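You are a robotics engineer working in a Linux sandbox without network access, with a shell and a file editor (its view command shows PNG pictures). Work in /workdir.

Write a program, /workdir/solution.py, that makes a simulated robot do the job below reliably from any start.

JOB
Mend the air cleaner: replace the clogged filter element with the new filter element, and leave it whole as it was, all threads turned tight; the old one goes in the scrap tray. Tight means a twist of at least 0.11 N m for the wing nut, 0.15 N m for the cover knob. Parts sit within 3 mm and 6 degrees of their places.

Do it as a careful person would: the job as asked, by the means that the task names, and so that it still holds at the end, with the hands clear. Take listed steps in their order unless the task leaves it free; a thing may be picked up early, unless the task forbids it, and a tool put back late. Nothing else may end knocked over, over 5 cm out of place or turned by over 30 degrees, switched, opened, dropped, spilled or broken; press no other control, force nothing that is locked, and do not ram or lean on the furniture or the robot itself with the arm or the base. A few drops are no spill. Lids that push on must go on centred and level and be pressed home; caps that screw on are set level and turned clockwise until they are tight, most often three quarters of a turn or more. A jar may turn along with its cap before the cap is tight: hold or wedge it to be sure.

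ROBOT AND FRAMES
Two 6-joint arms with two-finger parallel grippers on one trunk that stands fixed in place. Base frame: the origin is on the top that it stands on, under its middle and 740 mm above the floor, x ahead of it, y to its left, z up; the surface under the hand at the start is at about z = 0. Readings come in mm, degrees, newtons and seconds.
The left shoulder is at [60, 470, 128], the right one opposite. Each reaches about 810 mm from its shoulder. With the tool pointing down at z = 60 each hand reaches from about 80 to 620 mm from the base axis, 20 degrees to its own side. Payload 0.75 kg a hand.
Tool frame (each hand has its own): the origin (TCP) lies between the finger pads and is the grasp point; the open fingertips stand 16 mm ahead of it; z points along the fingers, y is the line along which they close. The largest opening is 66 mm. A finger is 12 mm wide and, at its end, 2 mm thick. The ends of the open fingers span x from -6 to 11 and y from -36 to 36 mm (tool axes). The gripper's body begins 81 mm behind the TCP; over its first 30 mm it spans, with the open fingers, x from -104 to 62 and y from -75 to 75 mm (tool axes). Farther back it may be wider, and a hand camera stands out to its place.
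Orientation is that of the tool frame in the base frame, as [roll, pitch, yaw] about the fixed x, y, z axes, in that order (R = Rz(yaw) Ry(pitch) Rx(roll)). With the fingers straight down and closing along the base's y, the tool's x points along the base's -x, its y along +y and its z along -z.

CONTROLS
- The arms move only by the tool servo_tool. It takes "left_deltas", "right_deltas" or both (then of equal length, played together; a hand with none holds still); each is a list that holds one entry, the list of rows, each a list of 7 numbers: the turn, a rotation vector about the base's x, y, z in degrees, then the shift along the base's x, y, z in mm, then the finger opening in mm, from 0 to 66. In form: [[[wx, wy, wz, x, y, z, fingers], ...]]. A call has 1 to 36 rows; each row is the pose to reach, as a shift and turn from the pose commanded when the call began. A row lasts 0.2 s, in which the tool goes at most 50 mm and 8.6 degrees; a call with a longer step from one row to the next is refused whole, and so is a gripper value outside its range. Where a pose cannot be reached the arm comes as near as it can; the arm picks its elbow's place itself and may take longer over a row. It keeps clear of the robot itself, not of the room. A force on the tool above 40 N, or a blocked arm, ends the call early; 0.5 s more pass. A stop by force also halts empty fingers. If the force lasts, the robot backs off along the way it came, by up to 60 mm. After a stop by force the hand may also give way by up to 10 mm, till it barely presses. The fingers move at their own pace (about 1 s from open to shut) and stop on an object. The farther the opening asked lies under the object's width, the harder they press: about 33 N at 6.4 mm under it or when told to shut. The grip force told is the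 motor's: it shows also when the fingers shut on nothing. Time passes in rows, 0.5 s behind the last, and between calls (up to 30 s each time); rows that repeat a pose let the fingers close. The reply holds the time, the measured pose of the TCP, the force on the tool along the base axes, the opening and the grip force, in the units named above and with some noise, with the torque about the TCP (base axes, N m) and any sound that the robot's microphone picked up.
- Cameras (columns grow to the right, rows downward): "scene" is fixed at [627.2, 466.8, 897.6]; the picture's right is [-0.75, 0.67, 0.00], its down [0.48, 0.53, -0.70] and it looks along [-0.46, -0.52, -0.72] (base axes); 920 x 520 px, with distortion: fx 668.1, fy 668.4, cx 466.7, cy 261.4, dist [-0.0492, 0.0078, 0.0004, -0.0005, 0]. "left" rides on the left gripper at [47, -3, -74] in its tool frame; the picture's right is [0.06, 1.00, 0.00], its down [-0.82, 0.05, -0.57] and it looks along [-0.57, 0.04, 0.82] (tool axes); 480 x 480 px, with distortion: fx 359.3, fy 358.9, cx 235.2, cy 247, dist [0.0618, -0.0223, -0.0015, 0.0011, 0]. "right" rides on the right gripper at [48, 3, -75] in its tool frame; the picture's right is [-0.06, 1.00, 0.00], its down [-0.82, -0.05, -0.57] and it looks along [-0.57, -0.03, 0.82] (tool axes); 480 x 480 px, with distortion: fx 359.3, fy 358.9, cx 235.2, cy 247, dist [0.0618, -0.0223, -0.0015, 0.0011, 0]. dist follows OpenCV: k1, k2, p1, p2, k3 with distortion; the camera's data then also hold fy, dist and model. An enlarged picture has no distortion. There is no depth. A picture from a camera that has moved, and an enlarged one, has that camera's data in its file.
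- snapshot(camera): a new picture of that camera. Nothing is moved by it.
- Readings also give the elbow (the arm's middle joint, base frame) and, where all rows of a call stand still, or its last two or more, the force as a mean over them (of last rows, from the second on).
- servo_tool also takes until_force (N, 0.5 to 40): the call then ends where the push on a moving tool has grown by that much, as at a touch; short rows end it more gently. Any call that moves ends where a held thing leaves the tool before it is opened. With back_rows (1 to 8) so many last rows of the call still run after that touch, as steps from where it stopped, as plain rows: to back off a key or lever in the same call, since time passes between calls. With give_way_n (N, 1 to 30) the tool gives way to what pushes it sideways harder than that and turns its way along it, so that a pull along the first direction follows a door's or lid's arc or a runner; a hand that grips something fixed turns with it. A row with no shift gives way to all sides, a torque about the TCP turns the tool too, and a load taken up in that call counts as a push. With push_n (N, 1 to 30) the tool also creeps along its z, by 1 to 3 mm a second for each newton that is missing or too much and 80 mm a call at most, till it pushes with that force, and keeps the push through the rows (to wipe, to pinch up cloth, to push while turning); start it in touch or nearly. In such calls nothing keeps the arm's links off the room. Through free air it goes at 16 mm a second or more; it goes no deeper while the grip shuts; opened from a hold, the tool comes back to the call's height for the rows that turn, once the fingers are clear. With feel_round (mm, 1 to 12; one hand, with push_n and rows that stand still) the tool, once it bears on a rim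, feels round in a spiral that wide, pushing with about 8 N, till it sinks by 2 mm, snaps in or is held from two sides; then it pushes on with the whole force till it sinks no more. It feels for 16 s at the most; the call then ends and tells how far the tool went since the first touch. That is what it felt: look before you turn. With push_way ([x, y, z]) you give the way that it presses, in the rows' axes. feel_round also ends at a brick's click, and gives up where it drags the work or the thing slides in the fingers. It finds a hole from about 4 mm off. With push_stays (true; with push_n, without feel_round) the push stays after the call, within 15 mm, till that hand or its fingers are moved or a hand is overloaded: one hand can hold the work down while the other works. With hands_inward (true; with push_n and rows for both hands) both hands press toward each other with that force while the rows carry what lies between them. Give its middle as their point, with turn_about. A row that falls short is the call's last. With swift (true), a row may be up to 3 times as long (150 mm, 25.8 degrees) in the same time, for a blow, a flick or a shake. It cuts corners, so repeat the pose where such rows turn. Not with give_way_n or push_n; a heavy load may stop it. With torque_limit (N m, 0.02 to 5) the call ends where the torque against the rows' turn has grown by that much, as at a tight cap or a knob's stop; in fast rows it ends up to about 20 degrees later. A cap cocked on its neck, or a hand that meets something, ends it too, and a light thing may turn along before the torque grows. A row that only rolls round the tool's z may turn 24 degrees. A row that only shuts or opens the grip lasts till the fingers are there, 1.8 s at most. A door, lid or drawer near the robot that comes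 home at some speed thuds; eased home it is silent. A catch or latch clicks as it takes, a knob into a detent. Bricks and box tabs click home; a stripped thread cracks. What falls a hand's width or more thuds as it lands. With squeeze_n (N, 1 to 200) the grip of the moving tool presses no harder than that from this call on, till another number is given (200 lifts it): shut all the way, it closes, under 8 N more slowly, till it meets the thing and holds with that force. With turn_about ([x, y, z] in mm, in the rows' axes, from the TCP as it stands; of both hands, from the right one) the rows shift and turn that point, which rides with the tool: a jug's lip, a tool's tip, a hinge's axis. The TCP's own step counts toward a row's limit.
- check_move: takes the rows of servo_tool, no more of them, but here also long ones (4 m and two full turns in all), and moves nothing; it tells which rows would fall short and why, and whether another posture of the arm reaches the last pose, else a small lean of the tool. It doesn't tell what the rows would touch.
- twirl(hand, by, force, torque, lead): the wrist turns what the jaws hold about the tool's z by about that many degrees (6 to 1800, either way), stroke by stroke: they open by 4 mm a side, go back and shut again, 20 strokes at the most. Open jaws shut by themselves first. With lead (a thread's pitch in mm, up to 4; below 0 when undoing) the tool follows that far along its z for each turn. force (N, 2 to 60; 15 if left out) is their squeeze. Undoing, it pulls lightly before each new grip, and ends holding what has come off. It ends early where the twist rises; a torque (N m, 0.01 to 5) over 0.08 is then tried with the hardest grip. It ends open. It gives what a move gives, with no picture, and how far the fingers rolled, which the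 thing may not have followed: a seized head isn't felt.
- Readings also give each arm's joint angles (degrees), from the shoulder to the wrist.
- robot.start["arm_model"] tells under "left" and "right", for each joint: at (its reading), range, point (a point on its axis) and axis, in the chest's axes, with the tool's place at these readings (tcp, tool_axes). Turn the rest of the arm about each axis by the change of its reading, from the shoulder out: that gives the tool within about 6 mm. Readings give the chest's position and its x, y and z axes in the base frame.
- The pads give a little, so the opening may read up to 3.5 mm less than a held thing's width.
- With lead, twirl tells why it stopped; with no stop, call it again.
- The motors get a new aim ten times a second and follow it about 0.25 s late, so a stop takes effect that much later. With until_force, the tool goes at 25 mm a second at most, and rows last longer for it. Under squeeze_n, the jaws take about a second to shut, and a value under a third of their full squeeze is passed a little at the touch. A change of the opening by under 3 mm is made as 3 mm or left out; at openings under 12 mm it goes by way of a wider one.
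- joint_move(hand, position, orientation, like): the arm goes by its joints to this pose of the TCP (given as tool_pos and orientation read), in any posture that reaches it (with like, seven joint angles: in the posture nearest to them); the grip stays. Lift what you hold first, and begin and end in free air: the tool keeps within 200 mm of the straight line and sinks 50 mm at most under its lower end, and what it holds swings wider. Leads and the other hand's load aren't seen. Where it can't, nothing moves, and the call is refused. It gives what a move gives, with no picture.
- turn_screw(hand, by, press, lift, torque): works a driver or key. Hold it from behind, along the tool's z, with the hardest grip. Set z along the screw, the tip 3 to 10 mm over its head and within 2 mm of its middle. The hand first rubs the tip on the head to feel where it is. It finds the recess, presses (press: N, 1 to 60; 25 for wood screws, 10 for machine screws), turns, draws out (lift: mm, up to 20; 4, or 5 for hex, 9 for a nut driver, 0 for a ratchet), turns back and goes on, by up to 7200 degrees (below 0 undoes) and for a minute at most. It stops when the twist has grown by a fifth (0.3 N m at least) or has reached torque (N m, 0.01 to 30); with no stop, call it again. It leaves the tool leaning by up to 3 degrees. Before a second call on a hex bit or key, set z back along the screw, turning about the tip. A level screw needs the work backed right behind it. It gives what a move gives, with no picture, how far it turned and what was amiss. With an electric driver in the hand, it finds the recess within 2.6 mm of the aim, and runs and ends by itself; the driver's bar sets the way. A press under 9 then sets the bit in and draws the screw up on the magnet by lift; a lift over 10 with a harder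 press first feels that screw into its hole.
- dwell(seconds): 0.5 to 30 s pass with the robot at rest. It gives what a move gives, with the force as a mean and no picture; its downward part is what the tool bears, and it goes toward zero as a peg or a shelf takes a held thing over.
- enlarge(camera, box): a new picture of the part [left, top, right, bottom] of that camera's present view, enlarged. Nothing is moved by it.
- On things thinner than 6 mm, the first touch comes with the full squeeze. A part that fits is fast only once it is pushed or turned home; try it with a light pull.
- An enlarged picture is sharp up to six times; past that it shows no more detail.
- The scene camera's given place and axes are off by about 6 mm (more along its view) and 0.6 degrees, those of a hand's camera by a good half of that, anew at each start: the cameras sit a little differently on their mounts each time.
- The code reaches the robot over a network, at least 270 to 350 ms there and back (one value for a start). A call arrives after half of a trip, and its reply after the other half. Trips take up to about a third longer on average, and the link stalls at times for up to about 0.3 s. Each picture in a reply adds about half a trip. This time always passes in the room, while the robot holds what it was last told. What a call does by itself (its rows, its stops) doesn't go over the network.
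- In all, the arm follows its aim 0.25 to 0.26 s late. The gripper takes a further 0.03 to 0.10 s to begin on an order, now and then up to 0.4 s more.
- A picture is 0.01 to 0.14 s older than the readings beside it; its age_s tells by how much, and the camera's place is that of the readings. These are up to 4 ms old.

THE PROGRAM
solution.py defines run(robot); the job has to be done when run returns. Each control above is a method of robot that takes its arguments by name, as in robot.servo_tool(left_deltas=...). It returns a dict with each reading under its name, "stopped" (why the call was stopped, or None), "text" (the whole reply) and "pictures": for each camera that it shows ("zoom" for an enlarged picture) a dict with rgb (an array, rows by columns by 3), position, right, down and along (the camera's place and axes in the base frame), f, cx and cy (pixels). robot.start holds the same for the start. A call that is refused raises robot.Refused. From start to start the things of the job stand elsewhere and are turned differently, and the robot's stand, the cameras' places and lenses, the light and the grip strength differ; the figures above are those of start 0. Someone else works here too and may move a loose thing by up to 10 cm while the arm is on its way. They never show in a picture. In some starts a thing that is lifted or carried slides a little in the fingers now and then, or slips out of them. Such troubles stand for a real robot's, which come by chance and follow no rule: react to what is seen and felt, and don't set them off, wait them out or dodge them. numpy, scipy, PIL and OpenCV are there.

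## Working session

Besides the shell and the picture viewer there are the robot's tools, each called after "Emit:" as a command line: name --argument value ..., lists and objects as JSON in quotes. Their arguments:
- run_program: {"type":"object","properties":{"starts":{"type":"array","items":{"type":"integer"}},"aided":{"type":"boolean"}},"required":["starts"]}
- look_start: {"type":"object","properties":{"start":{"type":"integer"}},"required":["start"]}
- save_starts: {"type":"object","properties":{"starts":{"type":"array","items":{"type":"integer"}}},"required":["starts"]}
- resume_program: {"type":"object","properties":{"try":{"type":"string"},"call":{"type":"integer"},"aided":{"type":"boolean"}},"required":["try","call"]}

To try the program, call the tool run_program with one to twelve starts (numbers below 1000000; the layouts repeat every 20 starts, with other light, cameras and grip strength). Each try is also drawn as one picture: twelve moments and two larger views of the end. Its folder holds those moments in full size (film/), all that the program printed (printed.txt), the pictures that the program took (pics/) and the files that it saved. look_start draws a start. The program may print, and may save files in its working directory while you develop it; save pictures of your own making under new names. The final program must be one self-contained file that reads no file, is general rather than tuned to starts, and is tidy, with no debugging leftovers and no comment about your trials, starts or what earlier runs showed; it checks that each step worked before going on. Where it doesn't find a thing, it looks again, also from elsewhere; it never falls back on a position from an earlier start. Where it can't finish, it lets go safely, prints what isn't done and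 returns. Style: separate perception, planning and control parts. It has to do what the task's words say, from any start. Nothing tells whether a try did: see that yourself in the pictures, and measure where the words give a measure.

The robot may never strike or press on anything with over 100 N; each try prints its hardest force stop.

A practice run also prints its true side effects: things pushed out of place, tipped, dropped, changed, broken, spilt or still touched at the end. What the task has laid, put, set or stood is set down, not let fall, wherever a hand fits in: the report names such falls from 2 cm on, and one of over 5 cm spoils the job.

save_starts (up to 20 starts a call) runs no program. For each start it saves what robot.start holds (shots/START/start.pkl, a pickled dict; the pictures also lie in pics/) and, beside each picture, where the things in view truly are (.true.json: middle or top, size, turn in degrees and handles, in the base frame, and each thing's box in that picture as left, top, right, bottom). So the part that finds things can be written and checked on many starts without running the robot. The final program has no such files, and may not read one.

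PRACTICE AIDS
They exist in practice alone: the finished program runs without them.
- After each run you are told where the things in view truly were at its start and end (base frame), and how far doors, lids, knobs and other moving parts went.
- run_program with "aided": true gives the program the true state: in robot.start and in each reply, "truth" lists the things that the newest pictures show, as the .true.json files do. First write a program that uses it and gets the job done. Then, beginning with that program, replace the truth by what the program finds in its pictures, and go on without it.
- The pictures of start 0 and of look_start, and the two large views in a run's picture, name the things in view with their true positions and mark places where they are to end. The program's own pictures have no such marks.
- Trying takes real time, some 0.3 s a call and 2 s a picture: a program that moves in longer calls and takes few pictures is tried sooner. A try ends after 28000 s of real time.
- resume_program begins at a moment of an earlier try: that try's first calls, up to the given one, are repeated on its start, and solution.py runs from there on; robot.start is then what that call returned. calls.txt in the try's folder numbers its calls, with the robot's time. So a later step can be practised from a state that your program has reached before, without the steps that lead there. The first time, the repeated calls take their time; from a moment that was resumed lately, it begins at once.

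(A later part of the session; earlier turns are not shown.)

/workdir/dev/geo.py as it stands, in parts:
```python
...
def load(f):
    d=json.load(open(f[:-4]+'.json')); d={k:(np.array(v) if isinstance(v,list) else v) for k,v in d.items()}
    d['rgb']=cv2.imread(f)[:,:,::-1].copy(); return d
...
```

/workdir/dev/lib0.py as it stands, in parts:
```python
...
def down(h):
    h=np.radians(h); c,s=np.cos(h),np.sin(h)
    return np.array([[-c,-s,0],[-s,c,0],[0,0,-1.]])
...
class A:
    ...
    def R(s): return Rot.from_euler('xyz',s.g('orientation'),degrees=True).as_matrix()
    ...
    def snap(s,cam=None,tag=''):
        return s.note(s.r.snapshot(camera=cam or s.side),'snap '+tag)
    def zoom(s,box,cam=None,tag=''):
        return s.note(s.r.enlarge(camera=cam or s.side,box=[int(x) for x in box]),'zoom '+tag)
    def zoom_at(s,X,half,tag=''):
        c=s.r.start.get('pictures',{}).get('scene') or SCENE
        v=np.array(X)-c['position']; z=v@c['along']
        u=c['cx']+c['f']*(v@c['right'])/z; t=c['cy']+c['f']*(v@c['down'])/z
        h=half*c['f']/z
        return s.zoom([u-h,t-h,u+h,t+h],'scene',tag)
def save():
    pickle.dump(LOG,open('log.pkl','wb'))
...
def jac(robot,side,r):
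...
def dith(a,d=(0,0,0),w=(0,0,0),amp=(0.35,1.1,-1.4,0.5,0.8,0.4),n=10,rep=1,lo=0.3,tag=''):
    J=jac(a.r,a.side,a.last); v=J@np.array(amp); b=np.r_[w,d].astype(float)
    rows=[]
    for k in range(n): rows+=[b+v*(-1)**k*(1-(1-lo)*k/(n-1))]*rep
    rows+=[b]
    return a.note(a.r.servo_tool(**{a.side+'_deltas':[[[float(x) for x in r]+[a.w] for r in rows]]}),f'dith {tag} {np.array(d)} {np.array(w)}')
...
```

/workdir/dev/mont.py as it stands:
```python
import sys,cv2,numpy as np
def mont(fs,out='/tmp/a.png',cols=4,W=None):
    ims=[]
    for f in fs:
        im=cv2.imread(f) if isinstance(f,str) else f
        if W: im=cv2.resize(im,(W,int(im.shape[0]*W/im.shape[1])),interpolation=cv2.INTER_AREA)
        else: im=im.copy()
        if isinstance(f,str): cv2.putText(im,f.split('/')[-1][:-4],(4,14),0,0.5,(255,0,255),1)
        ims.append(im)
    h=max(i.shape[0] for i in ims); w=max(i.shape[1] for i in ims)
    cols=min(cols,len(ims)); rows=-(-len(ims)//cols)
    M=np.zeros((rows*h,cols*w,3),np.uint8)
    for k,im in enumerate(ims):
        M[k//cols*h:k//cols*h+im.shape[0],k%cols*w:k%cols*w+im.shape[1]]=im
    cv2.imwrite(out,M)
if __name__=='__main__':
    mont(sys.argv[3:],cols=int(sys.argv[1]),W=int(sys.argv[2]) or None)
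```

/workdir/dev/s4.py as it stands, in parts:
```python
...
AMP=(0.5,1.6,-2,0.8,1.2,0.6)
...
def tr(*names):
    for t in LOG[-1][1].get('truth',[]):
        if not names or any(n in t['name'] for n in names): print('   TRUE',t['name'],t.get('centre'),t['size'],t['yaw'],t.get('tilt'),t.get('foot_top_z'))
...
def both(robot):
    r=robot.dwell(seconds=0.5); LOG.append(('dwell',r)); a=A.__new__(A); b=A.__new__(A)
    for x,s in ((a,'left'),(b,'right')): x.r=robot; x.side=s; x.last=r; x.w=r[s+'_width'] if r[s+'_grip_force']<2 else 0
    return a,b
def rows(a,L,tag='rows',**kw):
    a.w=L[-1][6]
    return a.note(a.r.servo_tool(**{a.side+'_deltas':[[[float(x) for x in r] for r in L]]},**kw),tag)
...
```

Emit:
resume_program --try "runs/005_start4" --call 47 --aided true

```text
start 4: the program ran to its end; ended at 223 s after 44 calls; force stops 0; side effects: none; picture: runs/007_start4/film.png
truly, at the start (base frame, mm): new filter element middle [121.0, 232.0, 23.0], turned 24.0 degrees; air cleaner cover middle [180.0, 20.0, 68.0], turned -90.0 degrees; cover knob middle [180.0, 20.0, 121.0], turned -90.0 degrees; scrap top [300.0, -250.0, 4.0], turned -90.0 degrees; scrap tray middle [300.0, -250.0, 15.0], turned -90.0 degrees; leaflet middle [571.0, -17.0, 133.0], turned -96.0 degrees
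truly, at the end (base frame, mm): new filter element middle [121.0, 232.0, 23.0], turned 24.0 degrees; air cleaner cover middle [180.0, 20.0, 68.0], turned -90.0 degrees; cover knob middle [180.0, 20.0, 122.0], turned 23.0 degrees; scrap tray middle [300.0, -250.0, 15.0], turned -90.0 degrees; leaflet middle [571.0, -17.0, 133.0], turned -96.0 degrees
7] F [ 1.7 -9.   7.2] T [0.25 0.07 0.03] w 0.0 16.9  
25 roll 150 t 191.8 p [173.5  10.9 141.1] o [-173.9   -9.7   56.7] F [1.5 8.9 0.3] T [ 0.07 -0.12  0.03] w 46.9 1.3  
26 roll -150 t 194.7 p [178.3   7.4 142.1] o [ 169.9    6.1 -154.3] F [ 3.8  7.1 -0.3] T [-0.52 -0.04 -0.05] w 32.9 23.0  
27 rel  [0. 0. 8.] [0. 0. 0.] t 196.0 p [178.2   7.2 142.2] o [ 169.5    6.4 -153.9] F [  4.3   7.9 -12.3] T [-0.65 -0.14 -0.07] w 32.9 22.6  
28 zoom 
   TRUE cover knob [180.0, 20.0, 123.0] [36.0, 36.0, 22.0] 97.0 0 [112.0, 134.0]
29 rel  [ 0.  0. -8.] [0. 0. 0.] t 197.5 p [178.2   7.2 142.2] o [ 169.5    6.4 -153.9] F [  9.5 -20.4  10.8] T [ 0.14  0.15 -0.07] w 32.9 22.6  
30 roll 150 t 200.2 p [174.2  11.9 142.5] o [-173.7  -12.1   56.6] F [2.3 9.7 1.7] T [ 0.26 -0.16  0.03] w 46.5 1.7  
31 roll -150 t 203.1 p [175.2   5.7 144.1] o [ 168.8    8.  -155.3] F [ 4.1  2.7 -0.9] T [-0.33 -0.1  -0.15] w 32.4 22.8  
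32 rel  [0. 0. 8.] [0. 0. 0.] t 204.4 p [175.2   5.5 144.2] o [ 168.2    8.2 -155. ] F [  3.8   6.6 -11.1] T [-0.62 -0.25 -0.17] w 32.4 23.2  
33 zoom 
   TRUE cover knob [180.0, 20.0, 123.0] [36.0, 36.0, 22.0] 95.0 0 [112.0, 134.0]
34 rel  [ 0.  0. -8.] [0. 0. 0.] t 206.0 p [175.2   5.6 144.2] o [ 168.4    8.2 -154.9] F [  8.8 -22.7  11.3] T [ 0.19 -0.09 -0.02] w 32.4 22.9  
35 roll 150 t 208.6 p [172.1   8.7 138.7] o [-174.3  -14.1   56. ] F [  5.3 -12.1   4.1] T [ 0.23 -0.14  0.02] w 47.0 1.2  
36 roll -150 t 211.5 p [177.6   7.1 139.5] o [ 167.5   10.2 -155.5] F [ 5.4  2.5 -7.3] T [ 0.04  0.21 -0.07] w 33.6 23.2  
37 rel  [0. 0. 8.] [0. 0. 0.] t 212.7 p [177.7   6.9 139.5] o [ 167.    10.5 -154.9] F [  2.5  11.1 -15.9] T [-0.67 -0.12 -0.14] w 33.6 22.9  
38 zoom 
   TRUE cover knob [180.0, 20.0, 123.0] [36.0, 36.0, 22.0] 97.0 0 [112.0, 134.0]
39 rel  [ 0.  0. -8.] [0. 0. 0.] t 214.3 p [177.6   6.9 139.5] o [ 167.1   10.5 -154.9] F [  9.9 -21.4   9.7] T [ 0.28  0.16 -0.01] w 33.6 23.1  
40 roll 150 t 217.0 p [174.6  12.  142.7] o [-173.4  -16.8   56.1] F [ 1.5 12.7  0.2] T [0.26 0.03 0.07] w 46.2 1.8  
41 roll -150 t 220.3 p [155.1   7.2 139.8] o [ 163.5   11.2 -159.1] F [-0.6  2.  -0.6] T [-0.22  0.08 -0.02] w 0.0 18.3 stopped in row 8 (left hand): the held thing left the tool; the commanded pose is now the measured one 
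42 rel  [0. 0. 8.] [0. 0. 0.] t 221.6 p [155.3   8.3 147. ] o [ 163.2   11.3 -159.1] F [-1.6 13.1 -4.9] T [-0.3   0.09 -0.01] w 0.0 18.8  
43 zoom 
   TRUE cover knob [180.0, 20.0, 122.0] [36.0, 36.0, 22.0] 23.0 0 [111.0, 133.0]
44 snap
```

```bash
cd /workdir; d=$(ls -d runs/* | tail -1); echo $d; python3 dev/mont.py 4 400 $(ls $d/pics/*.png | tail -4)
```

```text
runs/007_start4
```

View /tmp/a.png

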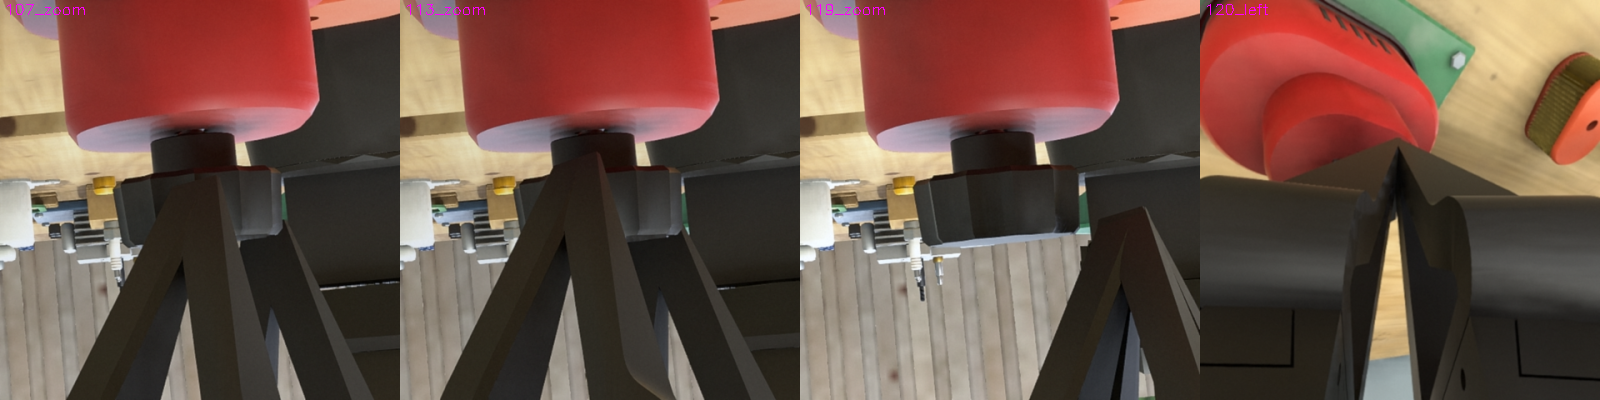

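```bash
cd /workdir; d=$(ls -d runs/* | tail -1); cut -c1-300 $d/printed.txt | sed 's/  */ /g' | head -28; python3 - <<'EOF'
import pickle
L=pickle.load(open('runs/007_start4/log.pkl','rb'))
print(L[40][1]['text'])
EOF
```

```text
2 dith [0 0 0] [0 0 0] t 152.0 p [182.6 11.5 135.1] o [177.2 1.3 87. ] F [-0.9 2.8 -2.9] T [-0.27 0. 0.01] w 66.0 0.0 
3 dith [-5.1 2. 0.2] [ 0.08 0.06 -0.13] t 155.1 p [177.9 14. 132.5] o [177.3 0.9 86.9] F [ 1.7 -7.7 0. ] T [ 0.03 -0.04 0.02] w 66.0 0.1 
4 rel [0. 0. 0.] [0. 0. 0.] t 156.4 p [177.9 14. 132.7] o [177.3 0.9 86.9] F [ 2. -3.8 -1.7] T [-0.06 -0.03 -0.01] w 46.0 0.0 
5 roll 30 t 157.7 p [176.6 14.1 132.8] o [177.7 -0.1 57.2] F [-0.6 0.5 -2.2] T [-0.25 -0.14 -0.03] w 46.0 0.1 
6 roll -150 t 160.3 p [176. 9.7 134. ] o [-179.6 2.7 -154. ] F [ 1. -6.9 -2.2] T [ 0.38 0.05 -0.06] w 32.2 23.0 
7 rel [0. 0. 8.] [0. 0. 0.] t 161.6 p [176.1 9.6 134. ] o [ 180. 2.7 -153.6] F [ -0.6 1.3 -15.6] T [-0.47 -0.14 -0.07] w 32.2 22.6 
8 zoom 
 TRUE cover knob [180.0, 20.0, 121.0] [36.0, 36.0, 22.0] 56.0 0 [110.0, 132.0]
9 rel [ 0. 0. -8.] [0. 0. 0.] t 163.2 p [176. 9.5 134. ] o [ 180. 2.7 -153.6] F [ 4.1 -22.2 2.7] T [0.48 0.08 0. ] w 32.2 22.9 
10 roll 150 t 165.8 p [177. 15.1 140. ] o [-179.6 -3.1 57.6] F [-2.2 12.9 -3.9] T [-0.23 0.02 -0.02] w 46.1 0.0 
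11 roll -150 t 168.8 p [173.2 7.5 142.3] o [ 177.5 2.8 -154.8] F [-0.2 -3.7 -2.3] T [ 0.13 0.21 -0.12] w 30.7 22.8 
12 rel [0. 0. 8.] [0. 0. 0.] t 170.0 p [173.2 7.3 142.4] o [ 177.1 2.9 -154.4] F [ -0.9 2.3 -14. ] T [-0.74 -0.3 -0.19] w 30.6 23.1 
13 zoom 
 TRUE cover knob [180.0, 20.0, 122.0] [36.0, 36.0, 22.0] -154.0 0 [111.0, 133.0]
14 rel [ 0. 0. -8.] [0. 0. 0.] t 171.6 p [173.2 7.2 142.4] o [ 177.1 2.8 -154.2] F [ 2.5 -14.5 6.9] T [ 0.23 0.05 -0.07] w 30.7 23.0 
15 roll 150 t 174.3 p [177.6 13.7 137.5] o [-178.1 -4.8 57.4] F [-1.7 7.7 -3.3] T [-0.26 -0.06 -0.03] w 45.6 0.2 
16 roll -150 t 177.1 p [176.7 8.4 140.4] o [ 175.1 4. -154. ] F [-0.9 3.4 -7.6] T [-0.73 -0.24 -0.1 ] w 32.4 22.6 
17 rel [0. 0. 8.] [0. 0. 0.] t 178.4 p [176.8 8.3 140.5] o [ 174.6 4.2 -153.7] F [ 0.2 1. -14.4] T [-0.73 -0.18 -0.09] w 32.4 23.3 
18 zoom 
 TRUE cover knob [180.0, 20.0, 122.0] [36.0, 36.0, 22.0] 6.0 0 [111.0, 133.0]
19 rel [ 0. 0. -8.] [0. 0. 0.] t 180.0 p [176.7 8.3 140.5] o [ 174.7 4.1 -153.7] F [ 4.7 -21.6 7.1] T [ 0.17 0.17 -0.05] w 32.4 23.6 
20 roll 150 t 182.7 p [176.5 13.9 138.4] o [-176.3 -7.1 57.2] F [-1.5 3.8 -1.4] T [-0.06 -0.03 -0.01] w 46.4 0.0 
21 roll -150 t 185.3 p [167.9 4.8 142.4] o [ 172.8 4.3 -156.1] F [-1.9 1.2 -5.6] T [-0.78 -0.02 -0.2 ] w 27.7 23.1 
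22 rel [0. 0. 8.] [0. 0. 0.] t 187.2 p [158.8 6.9 144.5] o [ 170.8 4.9 -155.5] F [-1.1 2.9 -2. ] T [-0.24 0.04 -0.02] w 0.0 17.5 stopped in row 2 (left hand): the held thing left the tool; the commanded pose is now the measured one 
23 zoom 
 TRUE cover knob [180.0, 20.0, 123.0] [36.0, 36.0, 22.0] 79.0 0 [112.0, 134.0]
24 rel [ 0. 0. -8.] [0. 0. 0.] t 188.8 p [157.2 5.8 141.1] o [ 171.1 4.7 -155.7] F [ 1.7 -9. 7.2] T [0.25 0.07 0.03] w 0.0 16.9 
25 roll 150 t 191.8 p [173.5 10.9 141.1] o [-173.9 -9.7 56.7] F [1.5 8.9 0.3] T [ 0.07 -0.12 0.03] w 46.9 1.3 
time: 220.3
left_tool_pos: [155.1, 7.2, 139.8]
left_orientation: [163.5, 11.2, -159.1]
left_contact_force: [-0.6, 2.0, -0.6]
left_torque: [-0.22, 0.08, -0.02]
left_width: 0.0
left_grip_force: 18.3
left_joint angles: [81.3, 39.0, 0.0, 50.2, -7.4, 109.3, 102.6]
left_elbow: [94.9, 238.1, 324.0]
right_tool_pos: [198.4, -199.9, 126.5]
right_orientation: [179.6, 44.8, -85.9]
right_contact_force: [0.8, 0.3, 0.4]
right_torque: [0.01, 0.01, 0.05]
right_width: 66.0
right_grip_force: 0.1
right_joint angles: [40.9, -21.6, 0.0, 144.0, 56.5, 42.9, -91.6]
right_elbow: [18.0, -506.0, 429.1]
left joints allow a turn about the tool's z of: [270.0, -70.0]
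chest position: [-0.2, -0.2, 128.0]
chest axes: [[1.0, 0.0, 0.0], [0.0, 1.0, 0.0], [0.0, 0.0, 1.0]]
stopped in row 8 (left hand): the held thing left the tool; the commanded pose is now the measured one
```

```bash
cd /workdir
cat >> dev/s4.py <<'EOF'
EP=np.array([3.0,10.0,1.7])
def rv(R): return Rot.from_matrix(R).as_rotvec(degrees=True)
def RV(w): return Rot.from_rotvec(w,degrees=True).as_matrix()
def sync(a):
    dith(a,amp=AMP,n=10); a.cp=a.p; a.cR=a.R
def path(a,poses,tag,**kw):
    L=[[*rv(R@a.cR.T),*(p-a.cp),w] for p,R,w in poses]
    r=rows(a,L,tag,**kw)
    if r['stopped']: a.cp=a.p; a.cR=a.R
    else: a.cp,a.cR=poses[-1][0].copy(),poses[-1][1].copy()
    return r
def mv(a,p,h=None,speed=30,dit=False,w=None,**kw):
    p=np.array(p,float)-EP; R=a.cR if h is None else ER.T@down(h)
    d=p-a.cp; o=rv(R@a.cR.T); n=int(max(1,np.ceil(np.linalg.norm(d)/speed),np.ceil(np.linalg.norm(o)/8)))
    w=a.w if w is None else w
    P=[(a.cp+d*k/n,RV(o*k/n)@a.cR,w) for k in range(1,n+1)]
    if dit:
        v=jac(a.r,a.side,a.last)@np.array(AMP)
        P+=[(p+v[3:]*s,RV(v[:3]*s)@R,w) for s in [(-1)**k*(1-.7*k/9) for k in range(10)]]+[(p,R,w)]
    r=path(a,P,f'mv {p+EP}',**kw); print('      true',a.p+EP); return r
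def up(a,dz,**kw): return mv(a,a.cp+EP+[0,0,dz],**kw)
def grip(a,w,**kw): return path(a,[(a.cp,a.cR,w)],f'grip {w}',**kw)
def spin(ang,p,R,w,dz=0):
    n=int(np.ceil(abs(ang)/22)); return [(p+[0,0,dz*k/n],R@RV([0,0,ang*k/n]),w) for k in range(1,n+1)]
def stroke(a,ang,wo,dz=0,**kw):
    P=[(a.cp,a.cR,wo)] if a.w!=wo else []
    P+=spin(-ang,a.cp,a.cR,wo); p,R,_=P[-1]
    P+=[(p,R,wo),(p,R,0)]+spin(ang,p,R,0,dz)
    return path(a,P,'stroke',**kw)
EOF
cat > dev/e.py <<'EOF'
def run(robot):
    try:
        a,b=both(robot)
        sync(a); mv(a,C+[0,0,135],-90,dit=True); mv(a,C+[0,0,135],0,w=46,dit=True)
        for k in range(14):
            stroke(a,-150,46,dz=0.45); z0=a.p[2]
            if k<2: continue
            up(a,9); dz=a.p[2]-z0
            b.zoom([220,220,320,320]); tr('knob')
            if dz>3: break
            up(a,-9)
        up(a,20); b.zoom([220,220,320,320]); a.snap()
    finally: save()
EOF
cat dev/lib0.py dev/s4.py dev/e.py > solution.py
```

```text
(no output)
```

Emit:
resume_program --try "runs/005_start4" --call 47 --aided true

```text
start 4: the program ran to its end; ended at 265 s after 57 calls; force stops 0; side effects: ac knob is still touched; picture: runs/008_start4/film.png
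truly, at the start (base frame, mm): new filter element middle [121.0, 232.0, 23.0], turned 24.0 degrees; air cleaner cover middle [180.0, 20.0, 68.0], turned -90.0 degrees; cover knob middle [180.0, 20.0, 121.0], turned -90.0 degrees; scrap top [300.0, -250.0, 4.0], turned -90.0 degrees; scrap tray middle [300.0, -250.0, 15.0], turned -90.0 degrees; leaflet middle [571.0, -17.0, 133.0], turned -96.0 degrees
truly, at the end (base frame, mm): new filter element middle [121.0, 232.0, 23.0], turned 24.0 degrees; air cleaner cover middle [180.0, 20.0, 68.0], turned -90.0 degrees; cover knob middle [180.0, 20.0, 127.0], turned -157.0 degrees; scrap top [300.0, -250.0, 4.0], turned -90.0 degrees; scrap tray middle [300.0, -250.0, 15.0], turned -90.0 degrees; leaflet middle [571.0, -17.0, 133.0], turned -96.0 degrees
80.   20.  139.5] t 231.9 p [182.   11.4 135.5] o [178.6   3.6 177.4] F [  3.9 -10.2   2.9] T [0.38 0.16 0.  ] w 34.0 23.0  
      true [185.   21.4 137.2]
39 stroke t 237.1 p [181.8  11.4 136.1] o [179.6   3.9 177.1] F [ 1.   7.8 -2.4] T [-0.34  0.08 -0.05] w 32.0 22.7  
40 mv [180.    20.   148.95] t 238.2 p [181.9  11.4 136.2] o [179.1   3.8 177.4] F [ -0.2   9.3 -14. ] T [-0.47 -0.17 -0.02] w 32.0 23.2  
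      true [184.9  21.4 137.9]
41 zoom 
   TRUE cover knob [180.0, 20.0, 126.0] [36.0, 36.0, 22.0] 113.0 0 [115.0, 137.0]
42 mv [180.    20.   139.95] t 239.9 p [181.8  11.3 136.2] o [178.9   3.7 177.4] F [ 3.6 -8.7  0.7] T [0.38 0.06 0.02] w 32.0 23.1  
      true [184.8  21.3 137.9]
43 stroke t 244.6 p [181.8  11.5 134.1] o [179.5   3.7 177.2] F [-0.9  8.1 -5.4] T [-0.44  0.02 -0.01] w 33.9 23.3  
44 mv [180.   20.  149.4] t 245.6 p [181.8  11.4 134.3] o [178.7   3.6 177.7] F [  0.6   7.5 -18.1] T [-0.36 -0.2   0.02] w 33.9 22.8  
      true [184.8  21.4 136. ]
45 zoom 
   TRUE cover knob [180.0, 20.0, 126.0] [36.0, 36.0, 22.0] -99.0 0 [115.0, 137.0]
46 mv [180.   20.  140.4] t 247.1 p [181.7  11.3 134.3] o [178.7   3.6 177.7] F [ 2.1 -4.   0. ] T [0.45 0.13 0.07] w 33.8 23.2  
      true [184.7  21.3 136. ]
47 stroke t 252.3 p [181.2  11.5 135.6] o [179.3   3.8 176.9] F [-1.8 12.4 -5.8] T [-0.53 -0.01 -0.02] w 34.2 22.8  
48 mv [180.    20.   149.85] t 253.4 p [181.3  11.4 135.8] o [178.7   3.7 177.3] F [  0.6   8.3 -17.4] T [-0.41 -0.13 -0.06] w 34.3 22.9  
      true [184.3  21.4 137.5]
49 zoom 
   TRUE cover knob [180.0, 20.0, 126.0] [36.0, 36.0, 22.0] 53.0 0 [115.0, 137.0]
50 mv [180.    20.   140.85] t 254.9 p [181.3  11.4 135.8] o [178.7   3.7 177.4] F [ 2.4 -6.3  0.4] T [ 0.28  0.05 -0.02] w 34.2 23.1  
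      true [184.3  21.4 137.5]
51 stroke t 260.2 p [182.   11.4 137.2] o [179.5   3.9 177.1] F [ 0.1  8.8 -5.1] T [-0.4  -0.18 -0.03] w 32.0 23.2  
52 mv [180.   20.  150.3] t 261.2 p [182.1  11.4 137.4] o [178.9   3.7 177.4] F [ -0.4   9.5 -14.6] T [-0.47 -0.28 -0.03] w 32.0 22.8  
      true [185.1  21.4 139.1]
53 zoom 
   TRUE cover knob [180.0, 20.0, 127.0] [36.0, 36.0, 22.0] -157.0 0 [116.0, 138.0]
54 mv [180.   20.  141.3] t 262.8 p [182.1  11.3 137.4] o [178.8   3.8 177.5] F [ 3.2 -8.2  1.7] T [0.32 0.1  0.03] w 32.0 23.0  
      true [185.1  21.3 139.1]
55 mv [180.   20.  161.3] t 263.8 p [181.8  11.1 141.3] o [177.9   3.5 177.5] F [ -0.2  12.9 -27.5] T [-0.38 -0.27  0.02] w 32.6 23.5  
      true [184.8  21.1 143. ]
56 zoom 
57 snap
```

```bash
cd /workdir; d=$(ls -d runs/* | tail -1); echo $d; cut -c1-200 $d/printed.txt | sed 's/  */ /g' | grep -v "true\|zoom" | head -14; python3 dev/mont.py 4 400 $(ls $d/pics/*.png | tail -4)
```

```text
runs/008_start4
2 dith [0 0 0] [0 0 0] t 152.0 p [182.6 11.5 135.1] o [177.2 1.3 87. ] F [-0.9 2.8 -2.9] T [-0.27 0. 0.01] w 66.0 0.0 
3 mv [180. 20. 135.] t 155.3 p [177.3 10.1 130.8] o [177.3 1. 87. ] F [ 1.3 -6. -0.8] T [-0.18 -0.08 0.01] w 66.0 0.1 
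4 mv [180. 20. 135.] t 160.8 p [176.9 10.2 133.2] o [179.2 3.7 177.1] F [ 1.3 -1.2 0.1] T [0.09 0.07 0.02] w 46.0 0.0 
5 stroke t 165.5 p [179.8 11.3 131.7] o [179.4 3.7 176.8] F [-2.1 12.1 -4.7] T [-0.54 -0.01 -0.03] w 32.8 22.5 
6 stroke t 170.5 p [179.6 11.3 131.2] o [179.3 3.9 176.6] F [-2. 10.4 -5.2] T [-0.38 0.05 -0.03] w 32.4 22.9 
7 stroke t 175.5 p [181.7 11.4 131.3] o [179.3 3.9 177.2] F [-0.7 8.8 -4.5] T [-0.57 0.01 -0.05] w 34.3 22.8 
8 mv [180. 20. 145.35] t 176.5 p [181.7 11.4 131.5] o [178.8 3.9 177.6] F [ 0.1 6.9 -16. ] T [-0.41 -0.2 -0.01] w 34.3 23.3 
 TRUE cover knob [180.0, 20.0, 122.0] [36.0, 36.0, 22.0] -5.0 0 [111.0, 133.0]
10 mv [180. 20. 136.35] t 178.1 p [181.6 11.3 131.5] o [178.7 3.9 177.6] F [ 4.4 -8.7 -0.5] T [0.46 0.16 0.06] w 34.3 22.8 
11 stroke t 183.3 p [181.6 11.4 131.6] o [179.3 3.9 177.1] F [-0.7 10. -6.4] T [-0.52 -0.03 -0.03] w 33.4 22.8 
12 mv [180. 20. 145.8] t 184.4 p [181.8 11.3 131.8] o [178.5 3.8 177.3] F [ 1. 7. -18.4] T [-0.39 -0.18 -0.06] w 33.4 23.1 
 TRUE cover knob [180.0, 20.0, 123.0] [36.0, 36.0, 22.0] 150.0 0 [112.0, 134.0]
14 mv [180. 20. 136.8] t 186.0 p [181.7 11.3 131.8] o [178.5 3.8 177.3] F [ 4.2 -13.4 0.5] T [0.43 0.22 0. ] w 33.3 22.7 
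15 stroke t 191.3 p [180.8 11.1 132. ] o [179.2 3.7 177. ] F [-1. 11.2 -5. ] T [-0.45 0.04 -0.03] w 32.1 23.0 
```

View /tmp/a.png

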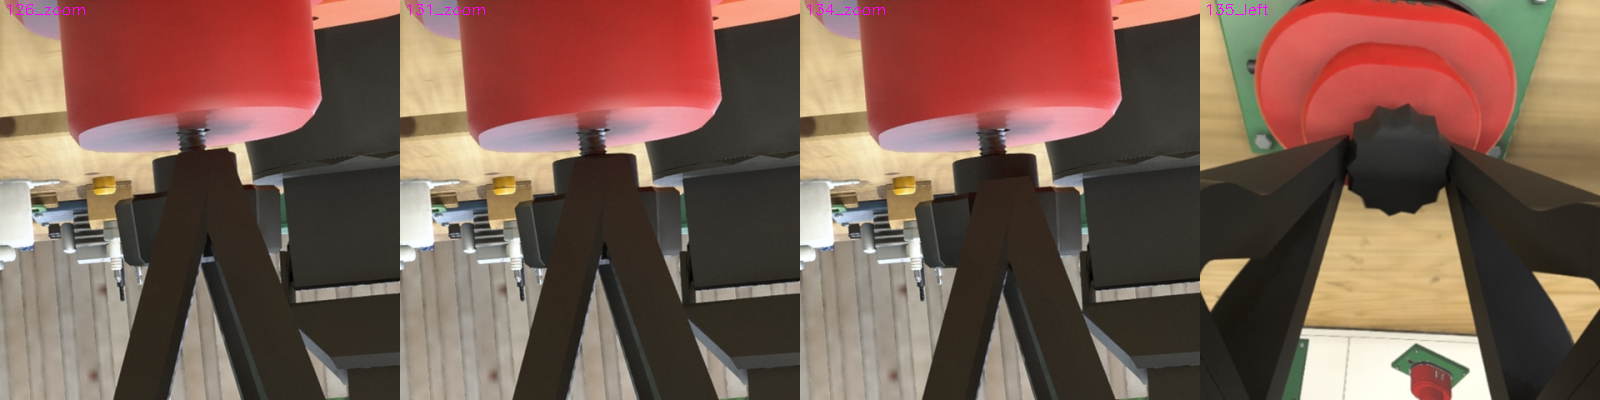

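```bash
cd /workdir; cat > dev/e.py <<'EOF'
EP=np.array([0.5,8.6,1.7])
def run(robot):
    try:
        a,b=both(robot)
        a.cp=np.array([177,10,159.6]); a.cR=ER.T@down(0)
        grip(a,46); mv(a,C+[0,0,141],60,dit=True)
        for k in range(10):
            try:
                P=[(a.cp,a.cR,44)]; P+=[(a.cp,a.cR@RV([0,0,40*j]),44) for j in range(1,7)]; P+=[P[-1]]
                path(a,P,'swiftback',swift=True)
                P=[(a.cp,a.cR,0)]+[(a.cp+[0,0,0.11*j],a.cR@RV([0,0,-40*j]),0) for j in range(1,7)]
                path(a,P,'swiftturn',swift=True)
            except robot.Refused as e:
                print('refused',e); stroke(a,-240,46,dz=0.67)
            z0=a.p[2]
            up(a,11); dz=a.p[2]-z0
            b.zoom([220,220,320,320]); tr('knob')
            if dz>3: break
            up(a,-11)
        mv(a,a.cp+EP+[0,0,20],-90); b.zoom([220,220,320,320]); a.snap(); tr()
        K=np.array([300,150,0.])
        mv(a,K+[0,0,170]); mv(a,K+[0,0,45],dit=True); 
        for k in range(6): up(a,-5)
        grip(a,66); a.snap(); tr('knob'); up(a,150)
        mv(a,C+[0,0,160],-90,dit=True); a.snap(); a.zoom([160,80,320,240]); b.zoom([230,220,300,290])
        mv(a,C+[0,0,112],dit=True); a.snap(); grip(a,0); a.snap()
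        up(a,50,speed=10); a.snap(); up(a,60,speed=10); a.snap(); b.snap(); b.zoom([200,130,340,270]); tr()
        K=np.array([310,250,0.])
        mv(a,K+[0,0,220]); mv(a,K+[0,0,100],dit=True); 
        for k in range(5): up(a,-5)
        grip(a,66); a.snap(); tr('cover'); up(a,130)
        mv(a,C+[0,60,200],-90); a.snap(); mv(a,C+[0,0,150],-90,dit=True); a.snap(); a.zoom([160,60,320,220]); b.zoom([230,200,300,270]); a.zoom_at(C+[0,0,70],70); tr()
    finally: save()
EOF
cat dev/lib0.py dev/s4.py dev/e.py > solution.py
```

```text
(no output)
```

Emit:
resume_program --try "runs/008_start4" --call 104 --aided true

```text
start 4: the program ran to its end; ended at 345 s after 52 calls; force stops 0; side effects: none; picture: runs/009_start4/film.png
truly, at the start (base frame, mm): new filter element middle [121.0, 232.0, 23.0], turned 24.0 degrees; air cleaner cover middle [180.0, 20.0, 68.0], turned -90.0 degrees; cover knob middle [180.0, 20.0, 121.0], turned -90.0 degrees; scrap top [300.0, -250.0, 4.0], turned -90.0 degrees; scrap tray middle [300.0, -250.0, 15.0], turned -90.0 degrees; leaflet middle [571.0, -17.0, 133.0], turned -96.0 degrees
truly, at the end (base frame, mm): new filter element middle [121.0, 232.0, 23.0], turned 24.0 degrees; foam sleeve middle [180.0, 20.0, 43.0], turned -90.0 degrees; sealing washer middle [180.0, 20.0, 76.0], turned -90.0 degrees; wide washer middle [180.0, 20.0, 82.0], turned -90.0 degrees; air cleaner cover middle [309.0, 243.0, 42.0], turned -91.0 degrees; wing nut middle [180.0, 20.0, 93.0], turned -90.0 degrees; cover knob middle [300.0, 148.0, 11.0], turned -67.0 degrees; clogged filter element middle [180.0, 20.0, 49.0], turned -90.0 degrees; scrap top [300.0, -250.0, 4.0], turned -90.0 degrees; scrap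 tray middle [300.0, -250.0, 15.0], turned -90.0 degrees; leaflet middle [571.0, -17.0, 133.0], turned -96.0 degrees
 [307.4 251.  103.7]
37 mv [310. 250.  95.] t 328.4 p [308.8 240.7 101.9] o [177.3   2.2  86.8] F [-1.  -0.5  2.4] T [ 0.19  0.19 -0.02] w 51.2 22.7  
      true [309.3 249.3 103.6]
38 mv [310. 250.  90.] t 329.4 p [309.6 239.8  98.5] o [177.2   2.3  86.8] F [ 1.2 -1.1  4.5] T [0.19 0.22 0.01] w 51.2 22.9  
      true [310.1 248.4 100.2]
39 mv [310. 250.  85.] t 330.5 p [309.5 239.8  93. ] o [177.2   2.3  86.8] F [1.1 0.  4.2] T [ 0.19  0.21 -0.02] w 51.2 22.6  
      true [310.  248.4  94.7]
40 mv [310. 250.  80.] t 331.5 p [309.3 240.3  87.1] o [177.2   2.3  86.8] F [ 1.2 -0.9  4.1] T [0.2  0.2  0.01] w 51.2 23.1  
      true [309.8 248.9  88.8]
41 mv [310. 250.  75.] t 332.6 p [309.4 240.4  83. ] o [177.1   2.4  86.8] F [ 0.3 -0.8  1.9] T [0.2  0.2  0.02] w 51.2 23.4  
      true [309.9 249.   84.7]
42 grip 66 t 333.8 p [309.8 240.4  82.6] o [177.    2.4  86.8] F [ 1.3 -1.7  5.3] T [0.2  0.23 0.01] w 66.0 0.0  
43 snap 
   TRUE air cleaner cover [309.0, 243.0, 42.0] [118.0, 76.0, 84.0] -91.0 0 [0.0, 84.0]
   TRUE cover knob [300.0, 148.0, 11.0] [36.0, 36.0, 22.0] -67.0 0 [0.0, 22.0]
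44 mv [310. 250. 205.] t 336.2 p [309.3 241.6 202. ] o [178.2   1.4  86.9] F [ 0.7 -0.5 -6.1] T [-0.12 -0.18  0.02] w 66.0 0.1  
      true [309.8 250.2 203.7]
45 mv [180.  80. 200.] t 338.6 p [178.1  74.  202.3] o [177.2   1.8  86.6] F [-3.1 10.2 -5.1] T [-0.24  0.04  0.02] w 66.0 0.1  
      true [178.6  82.6 204. ]
46 snap 
47 mv [180.  20. 150.] t 342.8 p [179.5  12.2 147.4] o [177.    1.3  86.8] F [ 0.2  2.9 -2.3] T [0.02 0.11 0.01] w 66.0 0.1  
      true [180.   20.8 149.1]
48 snap 
49 zoom 
50 zoom 
51 zoom 
   TRUE new filter element [121.0, 232.0, 23.0] [83.0, 45.0, 46.0] 24.0 0 [0.0, 46.0]
   TRUE foam sleeve [180.0, 20.0, 43.0] [96.0, 58.0, 34.0] -90.0 0 [26.0, 60.0]
   TRUE sealing washer [180.0, 20.0, 76.0] [28.0, 28.0, 8.0] -90.0 0 [72.0, 80.0]
   TRUE wide washer [180.0, 20.0, 82.0] [35.0, 35.0, 4.0] -90.0 0 [80.0, 84.0]
   TRUE air cleaner cover [309.0, 243.0, 42.0] [118.0, 76.0, 84.0] -91.0 0 [0.0, 84.0]
   TRUE wing nut [180.0, 20.0, 93.0] [38.0, 16.0, 18.0] -90.0 0 [84.0, 102.0]
   TRUE cover knob [300.0, 148.0, 11.0] [36.0, 36.0, 22.0] -67.0 0 [0.0, 22.0]
   TRUE clogged filter element [180.0, 20.0, 49.0] [83.0, 45.0, 46.0] -90.0 0 [26.0, 72.0]
   TRUE scrap None [154.0, 114.0] -90.0 None None
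   TRUE scrap tray [300.0, -250.0, 15.0] [160.0, 120.0, 30.0] -90.0 0 [0.0, 30.0]
   TRUE leaflet [571.0, -17.0, 133.0] [420.0, 193.0, 265.0] -96.0 0 [0.0, 265.0]
```

```bash
cd /workdir; d=$(ls -d runs/* | tail -1); echo $d; cut -c1-200 $d/printed.txt | sed 's/  */ /g' | grep -v "true\|zoom\|snap\|leaf\|scrap" | head -50; python3 dev/mont.py 5 380 $(ls $d/pics/*.png | tail -18)
```

```text
runs/009_start4
2 grip 46 t 267.5 p [177.2 9.6 149.8] o [178.2 3.6 177. ] F [ 0.8 -0.8 -5.6] T [-0.24 -0.05 -0.01] w 46.0 0.0 
3 mv [180. 20. 141.] t 272.2 p [179.9 10.8 138.1] o [-178.6 2.5 -122.8] F [ 1.8 -7.5 2.4] T [ 0.3 0.1 -0.03] w 46.0 0.1 
refused row 2 steps farther than a row can; nothing moved
4 stroke t 278.8 p [178.4 12.4 143.7] o [-178.2 2.6 -123.7] F [-3.6 13.6 -4.5] T [-0.25 -0.05 -0.02] w 32.0 22.9 
5 mv [180. 20. 152.67] t 279.9 p [178.5 12.2 151.6] o [-178.3 2.6 -123.4] F [-2.9 9.7 -4.1] T [-0.19 -0.17 -0.03] w 32.0 22.9 
 TRUE cover knob [178.0, 19.0, 140.0] [36.0, 36.0, 22.0] 82.0 3 [128.0, 152.0]
7 mv [180. 20. 172.67] t 285.0 p [178.8 11.2 162.1] o [177.3 0.1 87.2] F [ 0.6 -3.8 -3.3] T [ 0.01 -0.09 0.04] w 32.0 22.9 
 TRUE new filter element [121.0, 232.0, 23.0] [83.0, 45.0, 46.0] 24.0 0 [0.0, 46.0]
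 TRUE air cleaner cover [180.0, 20.0, 68.0] [118.0, 76.0, 84.0] -90.0 0 [26.0, 110.0]
 TRUE cover knob [179.0, 21.0, 151.0] [36.0, 36.0, 22.0] -67.0 2 [139.0, 163.0]
10 mv [300. 150. 170.] t 288.1 p [301. 138.5 168. ] o [177.8 1.1 87.3] F [ 7.3 -9.6 2. ] T [0.27 0.04 0.02] w 32.0 22.7 
11 mv [300. 150. 45.] t 292.1 p [297.3 143. 44. ] o [177.6 1.5 86.9] F [ 2.5 -2.9 -2.8] T [-0.05 0.02 0.01] w 32.0 22.6 
12 mv [300. 150. 40.] t 293.2 p [298.4 141.4 44. ] o [177.3 1.9 86.9] F [ 3.1 -3.9 1.2] T [0.18 0.21 0.07] w 32.0 23.0 
13 mv [300. 150. 35.] t 294.3 p [298.8 140.8 41.9] o [177. 2.3 86.9] F [ 1.4 -0.9 4.7] T [0.19 0.22 0.07] w 32.0 23.2 
14 mv [300. 150. 30.] t 295.3 p [299.1 140.5 37.1] o [177. 2.3 86.9] F [ 0.5 -1. 3.9] T [ 0.19 0.24 -0.02] w 32.0 22.2 
15 mv [300. 150. 25.] t 296.4 p [299.1 140.4 32. ] o [177. 2.3 86.9] F [ 1.6 -1.4 4.7] T [0.17 0.21 0.05] w 32.0 23.2 
16 mv [300. 150. 20.] t 297.4 p [298.7 140.5 27.4] o [177. 2.3 86.9] F [ 1.8 -1.8 3.4] T [0.19 0.23 0.06] w 32.0 22.5 
17 mv [300. 150. 15.] t 298.5 p [299.5 140. 22.2] o [177. 2.3 86.8] F [ 1.1 -2.1 4.6] T [0.2 0.24 0.05] w 32.0 23.1 
18 grip 66 t 299.9 p [298.9 140.5 21.9] o [177. 2.2 86.9] F [ 1.9 -2.1 4.8] T [0.16 0.21 0.04] w 66.0 0.1 
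 TRUE cover knob [300.0, 148.0, 11.0] [36.0, 36.0, 22.0] -67.0 0 [0.0, 22.0]
20 mv [300. 150. 165.] t 302.3 p [298.9 141.8 156.5] o [177.9 0.8 87. ] F [ 0.3 -1.4 -5.7] T [-0.1 -0.19 -0.04] w 66.0 0.0 
21 mv [180. 20. 160.] t 306.6 p [179.7 11.5 154.3] o [177.3 0.9 86.9] F [-0.8 0.6 -2.8] T [-0.11 0.03 0. ] w 66.0 0.0 
25 mv [180. 20. 112.] t 311.6 p [179.5 12.6 106.5] o [177.2 0.9 86.9] F [ 0.3 0.8 -2.6] T [-0.2 -0.09 0.02] w 66.0 0.1 
27 grip 0 t 313.9 p [179.4 12.5 107. ] o [177.2 1. 86.8] F [ 0.3 -2.4 0.1] T [-0.1 -0.06 0.02] w 51.2 23.3 
29 mv [180. 20. 162.] t 316.4 p [180.3 11.7 149.7] o [177.5 0.1 87. ] F [ 0.4 -1.8 -5.7] T [-0.26 -0.12 0.02] w 51.2 23.0 
31 mv [180. 20. 222.] t 319.1 p [181. 10. 217.9] o [177.2 1. 87.1] F [-2.3 6.8 -6.8] T [-0.18 -0.13 0. ] w 51.2 23.3 
 TRUE new filter element [121.0, 232.0, 23.0] [83.0, 45.0, 46.0] 24.0 0 [0.0, 46.0]
 TRUE foam sleeve [180.0, 20.0, 43.0] [96.0, 58.0, 34.0] -90.0 0 [26.0, 60.0]
 TRUE sealing washer [180.0, 20.0, 76.0] [28.0, 28.0, 8.0] -90.0 0 [72.0, 80.0]
 TRUE wide washer [180.0, 20.0, 82.0] [35.0, 35.0, 4.0] -90.0 0 [80.0, 84.0]
 TRUE air cleaner cover [181.0, 16.0, 180.0] [118.0, 76.0, 84.0] -91.0 0 [138.0, 222.0]
 TRUE wing nut [180.0, 20.0, 93.0] [38.0, 16.0, 18.0] -90.0 0 [84.0, 102.0]
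 TRUE cover knob [300.0, 148.0, 11.0] [36.0, 36.0, 22.0] -67.0 0 [0.0, 22.0]
 TRUE clogged filter element [180.0, 20.0, 49.0] [83.0, 45.0, 46.0] -90.0 0 [26.0, 72.0]
35 mv [310. 250. 220.] t 323.3 p [311.3 239.5 221.1] o [177.8 1.5 87. ] F [ 8.2 -7.2 3.1] T [0.26 0.16 0.03] w 51.2 23.5 
36 mv [310. 250. 100.] t 327.3 p [306.9 242.4 102. ] o [177.9 1.8 86.8] F [-2. 3.2 -3.5] T [ 0.01 -0.02 0. ] w 51.2 22.7 
37 mv [310. 250. 95.] t 328.4 p [308.8 240.7 101.9] o [177.3 2.2 86.8] F [-1. -0.5 2.4] T [ 0.19 0.19 -0.02] w 51.2 22.7 
38 mv [310. 250. 90.] t 329.4 p [309.6 239.8 98.5] o [177.2 2.3 86.8] F [ 1.2 -1.1 4.5] T [0.19 0.22 0.01] w 51.2 22.9 
39 mv [310. 250. 85.] t 330.5 p [309.5 239.8 93. ] o [177.2 2.3 86.8] F [1.1 0. 4.2] T [ 0.19 0.21 -0.02] w 51.2 22.6 
40 mv [310. 250. 80.] t 331.5 p [309.3 240.3 87.1] o [177.2 2.3 86.8] F [ 1.2 -0.9 4.1] T [0.2 0.2 0.01] w 51.2 23.1 
41 mv [310. 250. 75.] t 332.6 p [309.4 240.4 83. ] o [177.1 2.4 86.8] F [ 0.3 -0.8 1.9] T [0.2 0.2 0.02] w 51.2 23.4 
42 grip 66 t 333.8 p [309.8 240.4 82.6] o [177. 2.4 86.8] F [ 1.3 -1.7 5.3] T [0.2 0.23 0.01] w 66.0 0.0 
 TRUE air cleaner cover [309.0, 243.0, 42.0] [118.0, 76.0, 84.0] -91.0 0 [0.0, 84.0]
 TRUE cover knob [300.0, 148.0, 11.0] [36.0, 36.0, 22.0] -67.0 0 [0.0, 22.0]
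44 mv [310. 250. 205.] t 336.2 p [309.3 241.6 202. ] o [178.2 1.4 86.9] F [ 0.7 -0.5 -6.1] T [-0.12 -0.18 0.02] w 66.0 0.1 
45 mv [180. 80. 200.] t 338.6 p [178.1 74. 202.3] o [177.2 1.8 86.6] F [-3.1 10.2 -5.1] T [-0.24 0.04 0.02] w 66.0 0.1 
47 mv [180. 20. 150.] t 342.8 p [179.5 12.2 147.4] o [177. 1.3 86.8] F [ 0.2 2.9 -2.3] T [0.02 0.11 0.01] w 66.0 0.1 
 TRUE new filter element [121.0, 232.0, 23.0] [83.0, 45.0, 46.0] 24.0 0 [0.0, 46.0]
 TRUE foam sleeve [180.0, 20.0, 43.0] [96.0, 58.0, 34.0] -90.0 0 [26.0, 60.0]
 TRUE sealing washer [180.0, 20.0, 76.0] [28.0, 28.0, 8.0] -90.0 0 [72.0, 80.0]
```

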